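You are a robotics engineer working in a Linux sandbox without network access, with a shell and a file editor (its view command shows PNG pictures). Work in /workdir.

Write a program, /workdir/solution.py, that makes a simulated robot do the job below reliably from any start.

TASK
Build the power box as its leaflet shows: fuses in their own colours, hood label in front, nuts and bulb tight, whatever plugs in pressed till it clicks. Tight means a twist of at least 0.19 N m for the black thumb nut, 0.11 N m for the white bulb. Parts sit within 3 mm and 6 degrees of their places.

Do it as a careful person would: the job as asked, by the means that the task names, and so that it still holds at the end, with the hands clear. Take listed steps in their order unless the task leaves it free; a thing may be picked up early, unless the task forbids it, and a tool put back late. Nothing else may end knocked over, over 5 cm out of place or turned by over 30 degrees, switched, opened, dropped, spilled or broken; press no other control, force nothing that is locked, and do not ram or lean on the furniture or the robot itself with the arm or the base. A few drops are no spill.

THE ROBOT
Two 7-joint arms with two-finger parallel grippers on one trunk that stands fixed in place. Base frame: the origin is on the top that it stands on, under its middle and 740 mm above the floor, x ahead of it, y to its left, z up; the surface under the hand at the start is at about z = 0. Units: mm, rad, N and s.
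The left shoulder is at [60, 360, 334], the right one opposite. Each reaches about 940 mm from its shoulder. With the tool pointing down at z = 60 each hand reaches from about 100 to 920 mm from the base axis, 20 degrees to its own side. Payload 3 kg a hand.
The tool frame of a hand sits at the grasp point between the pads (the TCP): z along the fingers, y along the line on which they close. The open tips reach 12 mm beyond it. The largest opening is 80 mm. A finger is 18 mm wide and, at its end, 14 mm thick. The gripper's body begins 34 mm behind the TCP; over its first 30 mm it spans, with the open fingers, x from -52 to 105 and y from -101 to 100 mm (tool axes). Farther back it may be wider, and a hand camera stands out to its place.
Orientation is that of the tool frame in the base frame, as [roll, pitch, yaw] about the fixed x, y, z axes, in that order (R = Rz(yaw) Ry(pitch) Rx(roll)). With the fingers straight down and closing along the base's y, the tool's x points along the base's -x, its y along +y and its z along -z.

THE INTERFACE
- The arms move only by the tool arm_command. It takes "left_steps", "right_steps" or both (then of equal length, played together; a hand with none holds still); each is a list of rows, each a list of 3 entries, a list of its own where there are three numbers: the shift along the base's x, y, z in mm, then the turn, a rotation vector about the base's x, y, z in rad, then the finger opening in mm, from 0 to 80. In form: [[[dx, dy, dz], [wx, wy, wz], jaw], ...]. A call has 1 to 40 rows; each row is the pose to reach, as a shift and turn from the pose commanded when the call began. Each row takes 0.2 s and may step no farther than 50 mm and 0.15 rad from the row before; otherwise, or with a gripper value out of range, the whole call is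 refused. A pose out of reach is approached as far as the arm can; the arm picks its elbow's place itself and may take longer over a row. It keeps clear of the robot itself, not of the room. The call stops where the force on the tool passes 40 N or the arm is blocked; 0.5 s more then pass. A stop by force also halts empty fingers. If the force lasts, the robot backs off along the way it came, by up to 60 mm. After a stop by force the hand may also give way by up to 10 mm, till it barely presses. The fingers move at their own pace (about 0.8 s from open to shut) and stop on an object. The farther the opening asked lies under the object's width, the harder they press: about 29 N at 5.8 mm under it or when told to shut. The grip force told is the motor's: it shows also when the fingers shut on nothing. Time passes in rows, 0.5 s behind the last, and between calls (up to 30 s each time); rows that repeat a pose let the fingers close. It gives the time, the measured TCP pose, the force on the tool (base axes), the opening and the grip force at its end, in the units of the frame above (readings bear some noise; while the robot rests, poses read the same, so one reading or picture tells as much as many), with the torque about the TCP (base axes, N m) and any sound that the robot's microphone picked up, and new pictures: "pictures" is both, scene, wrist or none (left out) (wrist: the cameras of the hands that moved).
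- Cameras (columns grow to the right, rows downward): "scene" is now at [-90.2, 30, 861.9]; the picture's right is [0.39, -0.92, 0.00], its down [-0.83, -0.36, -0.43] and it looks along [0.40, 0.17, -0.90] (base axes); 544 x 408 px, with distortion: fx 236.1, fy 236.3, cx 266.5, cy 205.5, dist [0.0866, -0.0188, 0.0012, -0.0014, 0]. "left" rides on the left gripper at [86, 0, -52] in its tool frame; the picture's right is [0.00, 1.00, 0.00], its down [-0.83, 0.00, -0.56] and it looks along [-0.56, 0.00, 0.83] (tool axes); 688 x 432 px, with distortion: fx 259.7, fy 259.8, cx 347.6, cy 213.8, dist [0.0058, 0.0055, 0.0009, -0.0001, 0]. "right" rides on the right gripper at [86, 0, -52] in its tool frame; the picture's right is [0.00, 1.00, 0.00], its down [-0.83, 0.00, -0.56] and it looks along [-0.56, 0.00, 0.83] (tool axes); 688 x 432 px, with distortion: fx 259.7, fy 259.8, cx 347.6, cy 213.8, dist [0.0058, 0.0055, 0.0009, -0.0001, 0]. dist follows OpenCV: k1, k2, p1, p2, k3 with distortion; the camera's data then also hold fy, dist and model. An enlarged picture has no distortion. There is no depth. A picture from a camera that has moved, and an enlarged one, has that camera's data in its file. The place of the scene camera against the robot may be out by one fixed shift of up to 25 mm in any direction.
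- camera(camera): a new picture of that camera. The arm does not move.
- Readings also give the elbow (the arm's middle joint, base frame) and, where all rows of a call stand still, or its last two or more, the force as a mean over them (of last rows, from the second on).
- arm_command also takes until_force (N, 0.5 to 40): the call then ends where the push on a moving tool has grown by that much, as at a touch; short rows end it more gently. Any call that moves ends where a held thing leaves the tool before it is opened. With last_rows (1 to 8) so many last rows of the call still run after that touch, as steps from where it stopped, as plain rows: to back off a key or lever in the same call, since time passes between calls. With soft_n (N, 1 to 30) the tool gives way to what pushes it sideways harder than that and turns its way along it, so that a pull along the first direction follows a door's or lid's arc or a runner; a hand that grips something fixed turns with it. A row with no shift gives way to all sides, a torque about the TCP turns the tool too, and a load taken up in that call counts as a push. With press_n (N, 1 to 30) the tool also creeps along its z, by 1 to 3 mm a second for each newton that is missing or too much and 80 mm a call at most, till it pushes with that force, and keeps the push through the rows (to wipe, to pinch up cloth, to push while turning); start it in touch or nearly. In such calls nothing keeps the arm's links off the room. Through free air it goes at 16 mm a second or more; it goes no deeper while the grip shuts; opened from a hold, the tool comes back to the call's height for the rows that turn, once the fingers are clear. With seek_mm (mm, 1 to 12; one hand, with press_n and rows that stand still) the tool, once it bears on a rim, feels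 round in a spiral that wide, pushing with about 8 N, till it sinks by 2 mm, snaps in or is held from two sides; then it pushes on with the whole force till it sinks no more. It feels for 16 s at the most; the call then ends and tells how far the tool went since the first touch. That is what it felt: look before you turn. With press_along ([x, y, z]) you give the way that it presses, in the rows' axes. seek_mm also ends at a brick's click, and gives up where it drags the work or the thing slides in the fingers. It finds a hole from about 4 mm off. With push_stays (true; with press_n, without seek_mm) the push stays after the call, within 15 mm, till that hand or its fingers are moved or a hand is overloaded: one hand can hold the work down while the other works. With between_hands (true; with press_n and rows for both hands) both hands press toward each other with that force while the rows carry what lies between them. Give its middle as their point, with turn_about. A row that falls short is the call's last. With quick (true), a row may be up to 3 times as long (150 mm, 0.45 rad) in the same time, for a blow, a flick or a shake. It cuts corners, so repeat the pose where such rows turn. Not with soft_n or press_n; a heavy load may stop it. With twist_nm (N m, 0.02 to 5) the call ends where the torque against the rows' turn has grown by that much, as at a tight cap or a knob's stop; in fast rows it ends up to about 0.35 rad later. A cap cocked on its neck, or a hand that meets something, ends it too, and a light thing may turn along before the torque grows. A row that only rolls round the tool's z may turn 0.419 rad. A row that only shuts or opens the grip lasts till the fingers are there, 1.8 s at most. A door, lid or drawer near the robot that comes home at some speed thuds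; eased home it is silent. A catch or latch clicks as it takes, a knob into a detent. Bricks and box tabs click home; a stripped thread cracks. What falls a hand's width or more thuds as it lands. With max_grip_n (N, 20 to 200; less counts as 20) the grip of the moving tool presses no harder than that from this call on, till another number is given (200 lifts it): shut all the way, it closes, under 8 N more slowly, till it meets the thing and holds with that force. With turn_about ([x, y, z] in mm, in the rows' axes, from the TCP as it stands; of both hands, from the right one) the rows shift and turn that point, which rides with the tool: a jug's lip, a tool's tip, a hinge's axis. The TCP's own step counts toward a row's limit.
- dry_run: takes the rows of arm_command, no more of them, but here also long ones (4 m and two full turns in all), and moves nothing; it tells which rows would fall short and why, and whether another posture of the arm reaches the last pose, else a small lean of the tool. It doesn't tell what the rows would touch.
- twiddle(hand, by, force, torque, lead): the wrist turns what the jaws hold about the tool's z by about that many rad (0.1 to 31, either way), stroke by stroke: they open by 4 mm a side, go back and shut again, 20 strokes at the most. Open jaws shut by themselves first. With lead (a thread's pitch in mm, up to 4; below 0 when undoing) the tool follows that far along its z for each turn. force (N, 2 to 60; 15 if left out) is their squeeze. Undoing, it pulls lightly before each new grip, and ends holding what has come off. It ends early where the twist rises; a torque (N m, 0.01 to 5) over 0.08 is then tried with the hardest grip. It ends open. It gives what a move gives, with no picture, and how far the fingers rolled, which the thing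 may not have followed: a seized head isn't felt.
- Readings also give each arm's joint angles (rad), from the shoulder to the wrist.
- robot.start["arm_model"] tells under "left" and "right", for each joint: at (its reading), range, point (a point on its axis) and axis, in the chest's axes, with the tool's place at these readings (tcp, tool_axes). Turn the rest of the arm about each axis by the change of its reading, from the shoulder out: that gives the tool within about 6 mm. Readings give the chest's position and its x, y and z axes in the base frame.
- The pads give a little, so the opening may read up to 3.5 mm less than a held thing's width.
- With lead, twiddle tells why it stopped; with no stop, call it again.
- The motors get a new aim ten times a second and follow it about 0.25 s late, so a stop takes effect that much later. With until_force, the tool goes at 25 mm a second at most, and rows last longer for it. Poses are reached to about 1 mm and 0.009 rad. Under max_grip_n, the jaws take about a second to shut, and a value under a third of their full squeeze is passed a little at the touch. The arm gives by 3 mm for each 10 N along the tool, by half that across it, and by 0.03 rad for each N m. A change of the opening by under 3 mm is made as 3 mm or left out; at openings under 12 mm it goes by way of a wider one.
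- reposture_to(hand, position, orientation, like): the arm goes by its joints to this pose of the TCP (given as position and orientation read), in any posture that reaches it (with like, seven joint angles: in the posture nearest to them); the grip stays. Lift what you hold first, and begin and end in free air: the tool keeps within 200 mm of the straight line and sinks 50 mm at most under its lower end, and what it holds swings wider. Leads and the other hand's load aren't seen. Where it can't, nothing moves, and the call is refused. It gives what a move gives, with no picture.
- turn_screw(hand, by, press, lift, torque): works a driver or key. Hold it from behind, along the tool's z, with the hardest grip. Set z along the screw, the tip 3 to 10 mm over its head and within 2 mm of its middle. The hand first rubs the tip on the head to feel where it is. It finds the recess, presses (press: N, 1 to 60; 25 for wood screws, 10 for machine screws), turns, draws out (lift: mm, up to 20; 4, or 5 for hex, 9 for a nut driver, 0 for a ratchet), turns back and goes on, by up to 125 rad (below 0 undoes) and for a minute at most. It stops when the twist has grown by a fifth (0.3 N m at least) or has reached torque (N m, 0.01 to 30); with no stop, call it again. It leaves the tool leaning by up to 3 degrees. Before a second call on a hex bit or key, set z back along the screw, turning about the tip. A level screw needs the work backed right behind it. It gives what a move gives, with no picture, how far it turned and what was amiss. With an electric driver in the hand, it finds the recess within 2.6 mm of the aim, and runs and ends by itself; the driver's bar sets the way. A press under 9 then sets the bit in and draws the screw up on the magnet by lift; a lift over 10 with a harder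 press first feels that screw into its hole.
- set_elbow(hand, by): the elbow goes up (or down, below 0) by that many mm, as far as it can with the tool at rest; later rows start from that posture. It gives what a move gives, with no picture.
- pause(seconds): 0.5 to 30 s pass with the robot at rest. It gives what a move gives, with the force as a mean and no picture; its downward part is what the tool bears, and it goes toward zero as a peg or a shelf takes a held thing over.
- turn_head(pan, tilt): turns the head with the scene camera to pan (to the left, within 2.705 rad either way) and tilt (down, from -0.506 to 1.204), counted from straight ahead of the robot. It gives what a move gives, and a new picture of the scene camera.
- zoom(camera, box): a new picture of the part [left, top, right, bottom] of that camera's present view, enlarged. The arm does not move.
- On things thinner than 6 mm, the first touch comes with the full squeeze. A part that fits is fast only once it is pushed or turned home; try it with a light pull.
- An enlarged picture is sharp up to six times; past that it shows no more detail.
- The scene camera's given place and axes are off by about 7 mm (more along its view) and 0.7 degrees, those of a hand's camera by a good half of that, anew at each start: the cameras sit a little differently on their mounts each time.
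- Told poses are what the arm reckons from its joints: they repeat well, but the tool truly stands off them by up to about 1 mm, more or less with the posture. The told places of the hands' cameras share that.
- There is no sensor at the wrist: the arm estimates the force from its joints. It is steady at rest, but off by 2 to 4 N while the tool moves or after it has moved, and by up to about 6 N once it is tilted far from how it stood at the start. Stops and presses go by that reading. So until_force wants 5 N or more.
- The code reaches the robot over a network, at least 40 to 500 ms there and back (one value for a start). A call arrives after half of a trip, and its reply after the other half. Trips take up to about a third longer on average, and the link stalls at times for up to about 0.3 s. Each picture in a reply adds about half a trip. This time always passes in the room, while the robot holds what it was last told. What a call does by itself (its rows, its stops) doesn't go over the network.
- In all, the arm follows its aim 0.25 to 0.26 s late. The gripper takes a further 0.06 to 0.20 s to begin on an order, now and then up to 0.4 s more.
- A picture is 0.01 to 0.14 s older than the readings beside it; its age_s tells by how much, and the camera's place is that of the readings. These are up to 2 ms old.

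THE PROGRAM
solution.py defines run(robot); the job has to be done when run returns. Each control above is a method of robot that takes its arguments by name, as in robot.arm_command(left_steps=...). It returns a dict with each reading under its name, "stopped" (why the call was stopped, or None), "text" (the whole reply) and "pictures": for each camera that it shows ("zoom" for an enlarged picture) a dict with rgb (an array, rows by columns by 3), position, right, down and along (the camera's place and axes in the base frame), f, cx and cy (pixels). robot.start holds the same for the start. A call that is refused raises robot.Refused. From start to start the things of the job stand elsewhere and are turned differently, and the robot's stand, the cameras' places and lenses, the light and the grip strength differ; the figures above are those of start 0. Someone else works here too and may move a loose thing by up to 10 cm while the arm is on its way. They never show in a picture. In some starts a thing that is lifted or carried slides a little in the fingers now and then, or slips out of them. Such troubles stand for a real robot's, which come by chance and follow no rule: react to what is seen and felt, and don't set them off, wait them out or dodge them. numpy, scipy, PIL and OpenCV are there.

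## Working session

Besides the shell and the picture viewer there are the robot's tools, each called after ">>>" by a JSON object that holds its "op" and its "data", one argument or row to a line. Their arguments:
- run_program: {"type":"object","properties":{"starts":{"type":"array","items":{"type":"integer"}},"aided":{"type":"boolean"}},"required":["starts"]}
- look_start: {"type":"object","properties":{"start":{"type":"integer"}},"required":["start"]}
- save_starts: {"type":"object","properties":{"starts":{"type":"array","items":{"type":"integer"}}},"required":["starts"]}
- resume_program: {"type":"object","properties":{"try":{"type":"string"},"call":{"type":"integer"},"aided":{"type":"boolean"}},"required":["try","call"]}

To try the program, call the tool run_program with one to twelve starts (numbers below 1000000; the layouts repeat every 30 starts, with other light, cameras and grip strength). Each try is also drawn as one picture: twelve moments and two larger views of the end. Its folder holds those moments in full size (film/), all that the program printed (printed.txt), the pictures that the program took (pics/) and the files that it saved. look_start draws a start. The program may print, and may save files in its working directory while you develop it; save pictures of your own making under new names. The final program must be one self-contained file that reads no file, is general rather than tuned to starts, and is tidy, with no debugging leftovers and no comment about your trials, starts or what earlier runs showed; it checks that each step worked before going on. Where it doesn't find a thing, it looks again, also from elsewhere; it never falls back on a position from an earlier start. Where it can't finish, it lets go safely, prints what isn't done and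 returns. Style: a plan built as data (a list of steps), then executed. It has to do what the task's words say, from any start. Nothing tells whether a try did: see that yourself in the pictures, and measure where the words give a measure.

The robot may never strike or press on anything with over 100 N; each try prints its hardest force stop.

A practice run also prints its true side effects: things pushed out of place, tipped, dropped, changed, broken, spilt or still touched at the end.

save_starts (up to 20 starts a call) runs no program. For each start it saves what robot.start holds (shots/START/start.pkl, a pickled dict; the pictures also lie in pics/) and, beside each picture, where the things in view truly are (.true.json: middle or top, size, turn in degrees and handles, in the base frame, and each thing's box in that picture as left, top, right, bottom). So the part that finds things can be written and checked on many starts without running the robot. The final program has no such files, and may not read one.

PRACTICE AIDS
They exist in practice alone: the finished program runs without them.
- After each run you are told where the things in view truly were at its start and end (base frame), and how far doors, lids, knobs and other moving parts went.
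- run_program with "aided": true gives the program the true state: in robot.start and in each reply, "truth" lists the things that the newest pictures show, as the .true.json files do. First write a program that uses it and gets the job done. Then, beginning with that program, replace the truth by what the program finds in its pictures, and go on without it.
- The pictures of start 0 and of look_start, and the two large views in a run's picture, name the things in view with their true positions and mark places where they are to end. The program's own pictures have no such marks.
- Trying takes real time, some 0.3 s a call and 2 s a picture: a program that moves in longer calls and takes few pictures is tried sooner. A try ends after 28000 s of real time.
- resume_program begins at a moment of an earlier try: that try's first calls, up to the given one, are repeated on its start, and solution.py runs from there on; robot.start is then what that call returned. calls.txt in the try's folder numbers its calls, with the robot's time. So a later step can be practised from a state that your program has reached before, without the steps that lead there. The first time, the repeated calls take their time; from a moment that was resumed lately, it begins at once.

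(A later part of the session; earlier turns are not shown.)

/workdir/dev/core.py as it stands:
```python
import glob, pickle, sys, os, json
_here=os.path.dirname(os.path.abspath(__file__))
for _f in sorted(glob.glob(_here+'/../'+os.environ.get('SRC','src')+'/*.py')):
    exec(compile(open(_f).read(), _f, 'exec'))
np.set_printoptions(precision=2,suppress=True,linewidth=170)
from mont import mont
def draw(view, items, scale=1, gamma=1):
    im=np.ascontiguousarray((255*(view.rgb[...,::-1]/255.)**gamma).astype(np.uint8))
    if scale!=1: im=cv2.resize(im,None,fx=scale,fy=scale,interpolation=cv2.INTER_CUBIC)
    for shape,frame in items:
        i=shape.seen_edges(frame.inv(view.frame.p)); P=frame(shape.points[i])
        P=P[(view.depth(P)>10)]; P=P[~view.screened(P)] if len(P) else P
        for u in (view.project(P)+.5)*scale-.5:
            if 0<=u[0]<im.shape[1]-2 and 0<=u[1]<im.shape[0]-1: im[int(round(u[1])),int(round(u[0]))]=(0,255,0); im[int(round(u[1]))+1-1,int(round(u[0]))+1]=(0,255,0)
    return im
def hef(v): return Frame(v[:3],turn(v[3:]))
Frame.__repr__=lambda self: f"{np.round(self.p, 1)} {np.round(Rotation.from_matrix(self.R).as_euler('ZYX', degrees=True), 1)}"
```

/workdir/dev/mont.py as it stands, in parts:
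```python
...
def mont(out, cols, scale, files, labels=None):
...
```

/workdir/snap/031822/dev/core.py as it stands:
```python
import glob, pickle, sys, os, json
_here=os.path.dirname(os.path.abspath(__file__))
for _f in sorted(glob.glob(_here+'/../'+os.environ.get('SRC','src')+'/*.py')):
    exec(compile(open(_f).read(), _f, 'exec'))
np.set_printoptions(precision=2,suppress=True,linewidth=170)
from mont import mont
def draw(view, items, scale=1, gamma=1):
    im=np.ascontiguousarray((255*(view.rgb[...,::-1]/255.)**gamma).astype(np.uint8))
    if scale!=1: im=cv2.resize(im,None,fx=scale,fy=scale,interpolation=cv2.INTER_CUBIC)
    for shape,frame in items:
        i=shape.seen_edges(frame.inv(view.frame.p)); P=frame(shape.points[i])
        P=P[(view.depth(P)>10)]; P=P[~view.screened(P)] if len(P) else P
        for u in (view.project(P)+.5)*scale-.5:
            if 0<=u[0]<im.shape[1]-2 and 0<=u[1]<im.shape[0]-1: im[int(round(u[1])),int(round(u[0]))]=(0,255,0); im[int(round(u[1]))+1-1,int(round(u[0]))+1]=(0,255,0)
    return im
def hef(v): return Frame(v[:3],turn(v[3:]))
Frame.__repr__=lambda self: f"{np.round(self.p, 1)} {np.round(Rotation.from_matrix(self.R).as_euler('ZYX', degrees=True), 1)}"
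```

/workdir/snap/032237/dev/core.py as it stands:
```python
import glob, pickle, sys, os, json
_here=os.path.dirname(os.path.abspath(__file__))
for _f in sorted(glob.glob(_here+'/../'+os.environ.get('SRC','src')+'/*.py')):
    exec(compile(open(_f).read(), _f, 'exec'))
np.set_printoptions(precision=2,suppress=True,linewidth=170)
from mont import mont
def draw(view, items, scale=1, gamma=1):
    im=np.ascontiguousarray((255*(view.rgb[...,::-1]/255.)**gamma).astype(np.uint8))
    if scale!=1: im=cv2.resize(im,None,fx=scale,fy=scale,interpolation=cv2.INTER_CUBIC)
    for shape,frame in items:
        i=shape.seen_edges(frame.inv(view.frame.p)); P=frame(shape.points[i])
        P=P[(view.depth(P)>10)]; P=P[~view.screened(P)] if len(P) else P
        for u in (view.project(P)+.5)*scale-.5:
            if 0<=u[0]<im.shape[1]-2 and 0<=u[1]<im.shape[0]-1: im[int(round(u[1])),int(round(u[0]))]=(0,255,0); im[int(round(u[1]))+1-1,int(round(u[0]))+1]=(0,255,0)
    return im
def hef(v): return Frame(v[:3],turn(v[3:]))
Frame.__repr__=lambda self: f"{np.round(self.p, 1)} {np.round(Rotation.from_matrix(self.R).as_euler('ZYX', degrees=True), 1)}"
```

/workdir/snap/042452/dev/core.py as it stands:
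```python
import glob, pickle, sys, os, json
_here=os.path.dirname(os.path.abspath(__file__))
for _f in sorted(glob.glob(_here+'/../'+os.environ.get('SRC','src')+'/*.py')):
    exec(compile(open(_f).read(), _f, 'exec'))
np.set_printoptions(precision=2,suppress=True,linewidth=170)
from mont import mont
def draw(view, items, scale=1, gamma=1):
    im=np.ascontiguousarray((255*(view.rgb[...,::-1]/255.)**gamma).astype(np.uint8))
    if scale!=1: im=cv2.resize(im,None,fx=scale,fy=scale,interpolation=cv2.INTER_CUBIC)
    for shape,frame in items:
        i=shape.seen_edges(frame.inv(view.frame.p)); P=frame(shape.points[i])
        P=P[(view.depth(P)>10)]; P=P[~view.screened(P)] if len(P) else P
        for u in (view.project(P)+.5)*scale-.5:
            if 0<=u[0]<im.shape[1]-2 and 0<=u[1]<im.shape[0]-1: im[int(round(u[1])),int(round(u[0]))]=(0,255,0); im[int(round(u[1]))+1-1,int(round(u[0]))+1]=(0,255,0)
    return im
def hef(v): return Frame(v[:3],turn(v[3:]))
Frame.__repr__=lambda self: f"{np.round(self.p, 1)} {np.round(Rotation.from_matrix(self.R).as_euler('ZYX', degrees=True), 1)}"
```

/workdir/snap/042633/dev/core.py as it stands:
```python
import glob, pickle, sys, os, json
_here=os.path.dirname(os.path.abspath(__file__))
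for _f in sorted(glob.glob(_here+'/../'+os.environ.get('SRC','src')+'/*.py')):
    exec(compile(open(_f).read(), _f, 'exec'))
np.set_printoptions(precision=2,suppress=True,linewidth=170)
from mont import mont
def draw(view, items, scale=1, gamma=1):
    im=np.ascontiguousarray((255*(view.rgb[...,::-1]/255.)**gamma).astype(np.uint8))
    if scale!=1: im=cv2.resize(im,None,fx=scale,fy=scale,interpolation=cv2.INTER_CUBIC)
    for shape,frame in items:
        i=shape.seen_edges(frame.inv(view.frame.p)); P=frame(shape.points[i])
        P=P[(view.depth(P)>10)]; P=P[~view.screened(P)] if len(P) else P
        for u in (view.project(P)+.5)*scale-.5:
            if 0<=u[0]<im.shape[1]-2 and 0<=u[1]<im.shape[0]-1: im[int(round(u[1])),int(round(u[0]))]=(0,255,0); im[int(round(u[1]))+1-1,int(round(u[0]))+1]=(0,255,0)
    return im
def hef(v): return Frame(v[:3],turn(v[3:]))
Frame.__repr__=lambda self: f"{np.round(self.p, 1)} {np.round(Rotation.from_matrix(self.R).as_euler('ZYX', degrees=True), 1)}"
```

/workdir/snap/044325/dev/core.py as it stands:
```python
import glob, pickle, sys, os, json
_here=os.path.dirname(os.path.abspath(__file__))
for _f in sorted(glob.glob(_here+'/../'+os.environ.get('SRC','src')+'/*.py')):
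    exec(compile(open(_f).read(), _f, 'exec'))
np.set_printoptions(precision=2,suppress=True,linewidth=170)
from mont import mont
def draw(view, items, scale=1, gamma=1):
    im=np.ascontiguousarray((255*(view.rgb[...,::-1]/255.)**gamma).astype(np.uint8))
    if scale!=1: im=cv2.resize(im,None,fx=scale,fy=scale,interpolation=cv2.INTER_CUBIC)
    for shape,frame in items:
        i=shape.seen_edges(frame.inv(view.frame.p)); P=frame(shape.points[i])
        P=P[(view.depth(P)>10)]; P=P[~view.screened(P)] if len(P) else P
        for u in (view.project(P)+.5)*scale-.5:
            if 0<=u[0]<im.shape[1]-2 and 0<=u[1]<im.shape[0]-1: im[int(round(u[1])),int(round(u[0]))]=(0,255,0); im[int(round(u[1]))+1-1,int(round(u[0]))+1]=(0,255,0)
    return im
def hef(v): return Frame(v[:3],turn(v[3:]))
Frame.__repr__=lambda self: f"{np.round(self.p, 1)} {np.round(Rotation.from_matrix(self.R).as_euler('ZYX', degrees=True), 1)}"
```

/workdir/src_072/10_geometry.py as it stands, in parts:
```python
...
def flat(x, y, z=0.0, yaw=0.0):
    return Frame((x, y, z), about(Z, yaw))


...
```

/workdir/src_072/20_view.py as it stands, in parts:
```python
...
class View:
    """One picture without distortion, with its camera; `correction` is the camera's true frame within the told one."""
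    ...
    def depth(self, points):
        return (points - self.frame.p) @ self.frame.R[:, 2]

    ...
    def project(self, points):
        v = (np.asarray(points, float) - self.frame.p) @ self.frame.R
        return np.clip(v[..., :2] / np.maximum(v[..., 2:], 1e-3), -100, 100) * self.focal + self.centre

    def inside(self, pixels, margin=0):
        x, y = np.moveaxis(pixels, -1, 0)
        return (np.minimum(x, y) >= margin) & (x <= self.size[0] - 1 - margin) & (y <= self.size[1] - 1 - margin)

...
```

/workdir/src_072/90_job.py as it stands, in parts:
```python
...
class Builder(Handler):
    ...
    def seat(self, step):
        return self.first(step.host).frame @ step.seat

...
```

View /tmp/m.png

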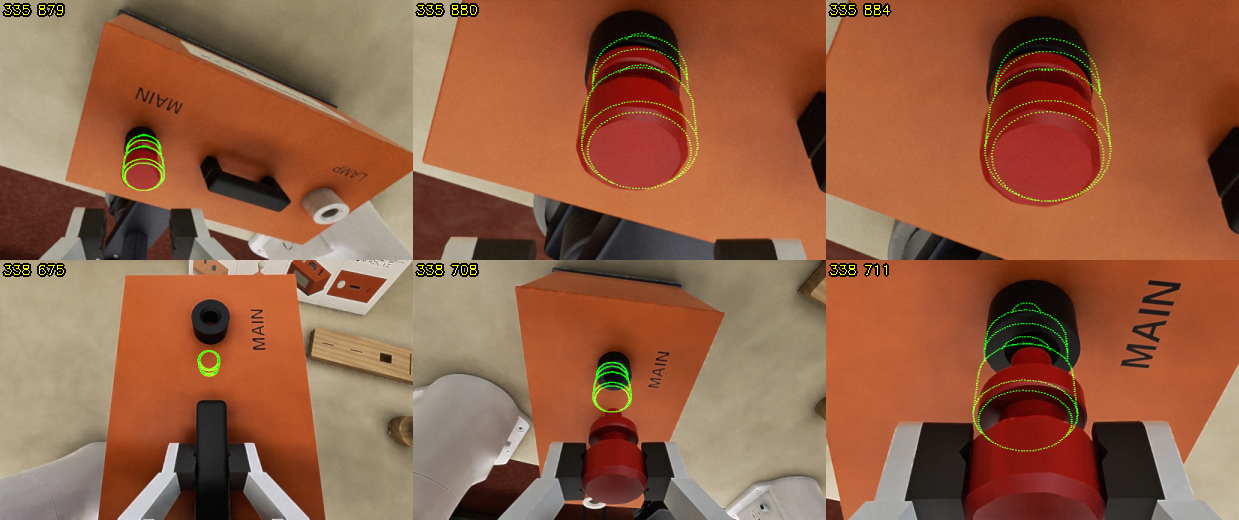

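```bash
cd /workdir && python - <<'E'
import sys; sys.path.insert(0,'dev')
from core import *
def load(p):
    d=json.load(open(p)); d['rgb']=cv2.imread(p[:-5]+'.png')[...,::-1]; return View(d)
ims=[];labs=[]
ch=flat(170,-103,yaw=-85); seat=ch@flat(119.1,0,14)
fs=sorted(glob.glob('runs/072_start337/pics/*_zoom.json')); got=[]
for f in fs:
    n=int(os.path.basename(f)[:3])
    if n<395: continue
    v=load(f); c=seat((0,0,35))
    if 60<v.depth(c[None])[0]<260 and v.inside(v.project(c),30): got.append((n,v))
print([n for n,v in got])
for n,v in got[:16]:
    im=np.ascontiguousarray((255*(v.rgb[...,::-1]/255.)**0.7).astype(np.uint8)); ims.append(im); labs.append(str(n))
mont('/tmp/m.png',4,0.52,ims,labs)
E
```

```text
[421, 422, 425, 432, 434, 448, 449, 462, 469, 472, 473, 476, 480, 481, 486, 489, 492, 500, 504, 513, 516, 517, 523, 527, 530, 600, 609, 615, 617, 622, 638, 639, 644, 650, 664, 668, 674, 680, 695, 698, 711, 712, 716, 721, 727, 728, 740, 741, 747, 752, 815, 822, 827, 833, 839, 840, 845, 850, 851, 856, 862, 863, 867, 870, 873, 874, 878, 883, 884, 888, 892, 899, 902, 903, 907, 908, 914, 919, 982, 991, 992, 998]
```

View /tmp/m.png

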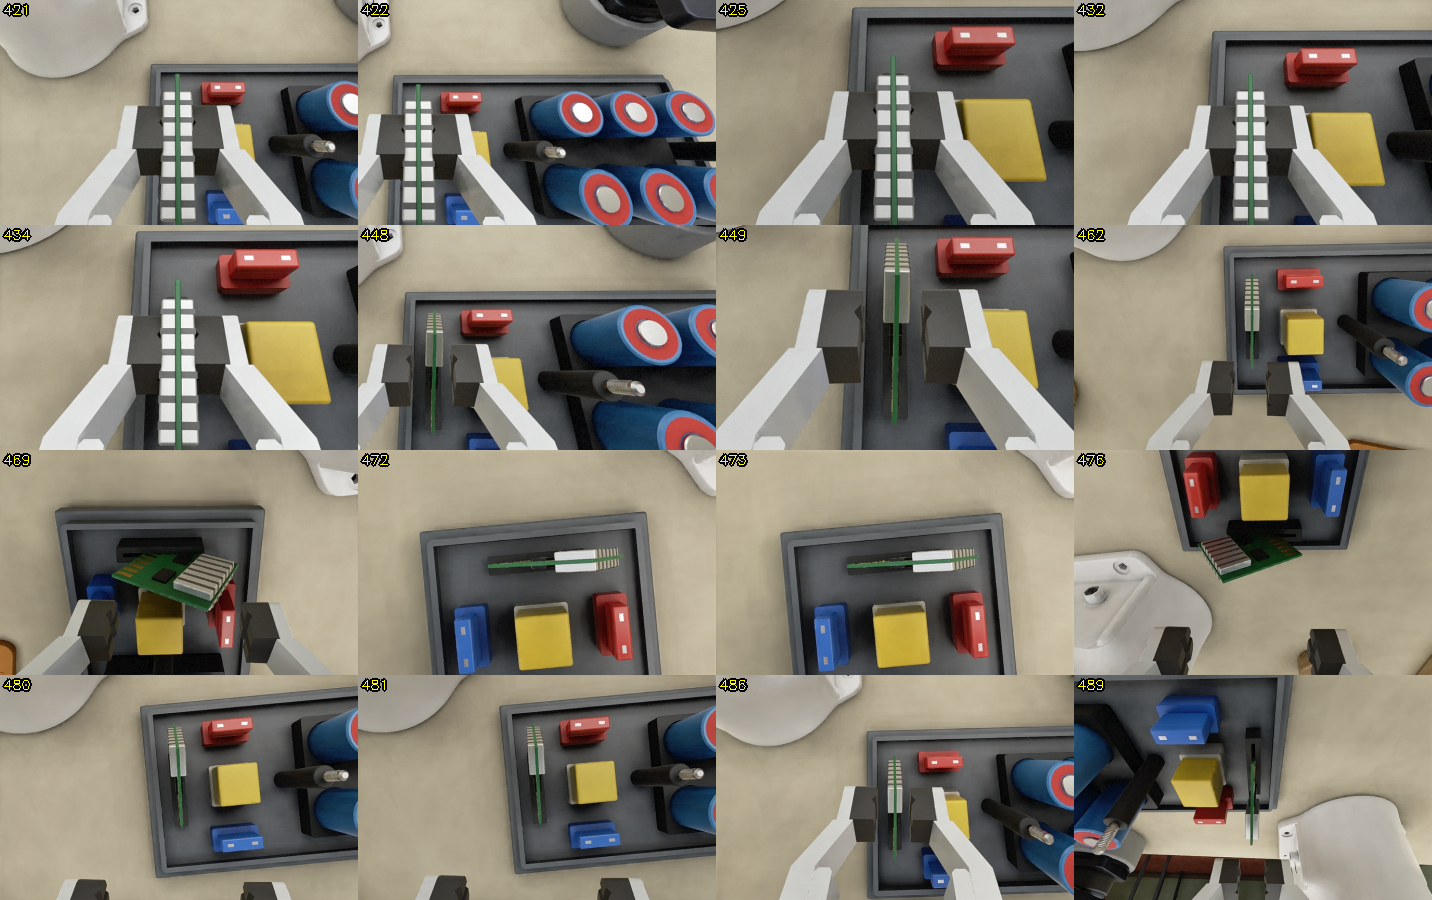

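```bash
cd /workdir && cmp solution.py runs/072_start339/solution.py && echo same-as-tested; grep -n "#" solution.py | grep -v -- "-----" | cut -c1-150; grep -nE "print\(|open\(.*['\"]|pickle|json|imwrite|\bos\.|truth|aided" solution.py; head -3 solution.py; grep -c slipped runs/072_start33*/printed.txt | tr '\n' ' '
```

```text
same-as-tested
14:# Frames
103:# Shapes: convex solids whose edges can be matched to pictures
256:# Pictures
261:# Bounds of log(red / green), log(blue / green) and log(brightness), each against the table's.
441:# Arm kinematics
535:# The gripper, in its tool frame
578:# The parts; each frame sits under the middle of the part as it stands when built in
768:# The robot's fixed bodies as rods (end, end, radius), with the berth that it gives them.
776:# Finding things
1074:# Keeping clear
1077:OPEN = 20  # The berth from its own body that the robot's planner asks for.
1078:STEM_HIDDEN = 15  # The price of holding a ball so that the camera can't see how it lies.
1280:# Choosing grasps
1470:# The arms
1740:# The bench: what stands where, and getting about in it
1888:# Keeping track of things
1895:# Where to look when a thing isn't near its last place: the point on the table and the camera's height.
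2061:# Handling parts
2320:# The job
2359:TIGHT = 0.22  # N m: more than either thread needs, as the wrist's reading is noisy
2390:                print(f"{step.name}: {setback}")
2597:                print(f"letting go: {setback}")
2617:            print(f"done: {todo.pop(0).name}")
2621:            print(f"NOT DONE: {step.name}")
"""Builds the power box: finds its parts with the hand cameras, then works through PLAN step by step."""

import itertools
runs/072_start330/printed.txt:0 runs/072_start331/printed.txt:0 runs/072_start332/printed.txt:0 runs/072_start333/printed.txt:2 runs/072_start334/printed.txt:0 runs/072_start335/printed.txt:0 runs/072_start336/printed.txt:0 runs/072_start337/printed.txt:0 runs/072_start338/printed.txt:0 runs/072_start339/printed.txt:0 
```

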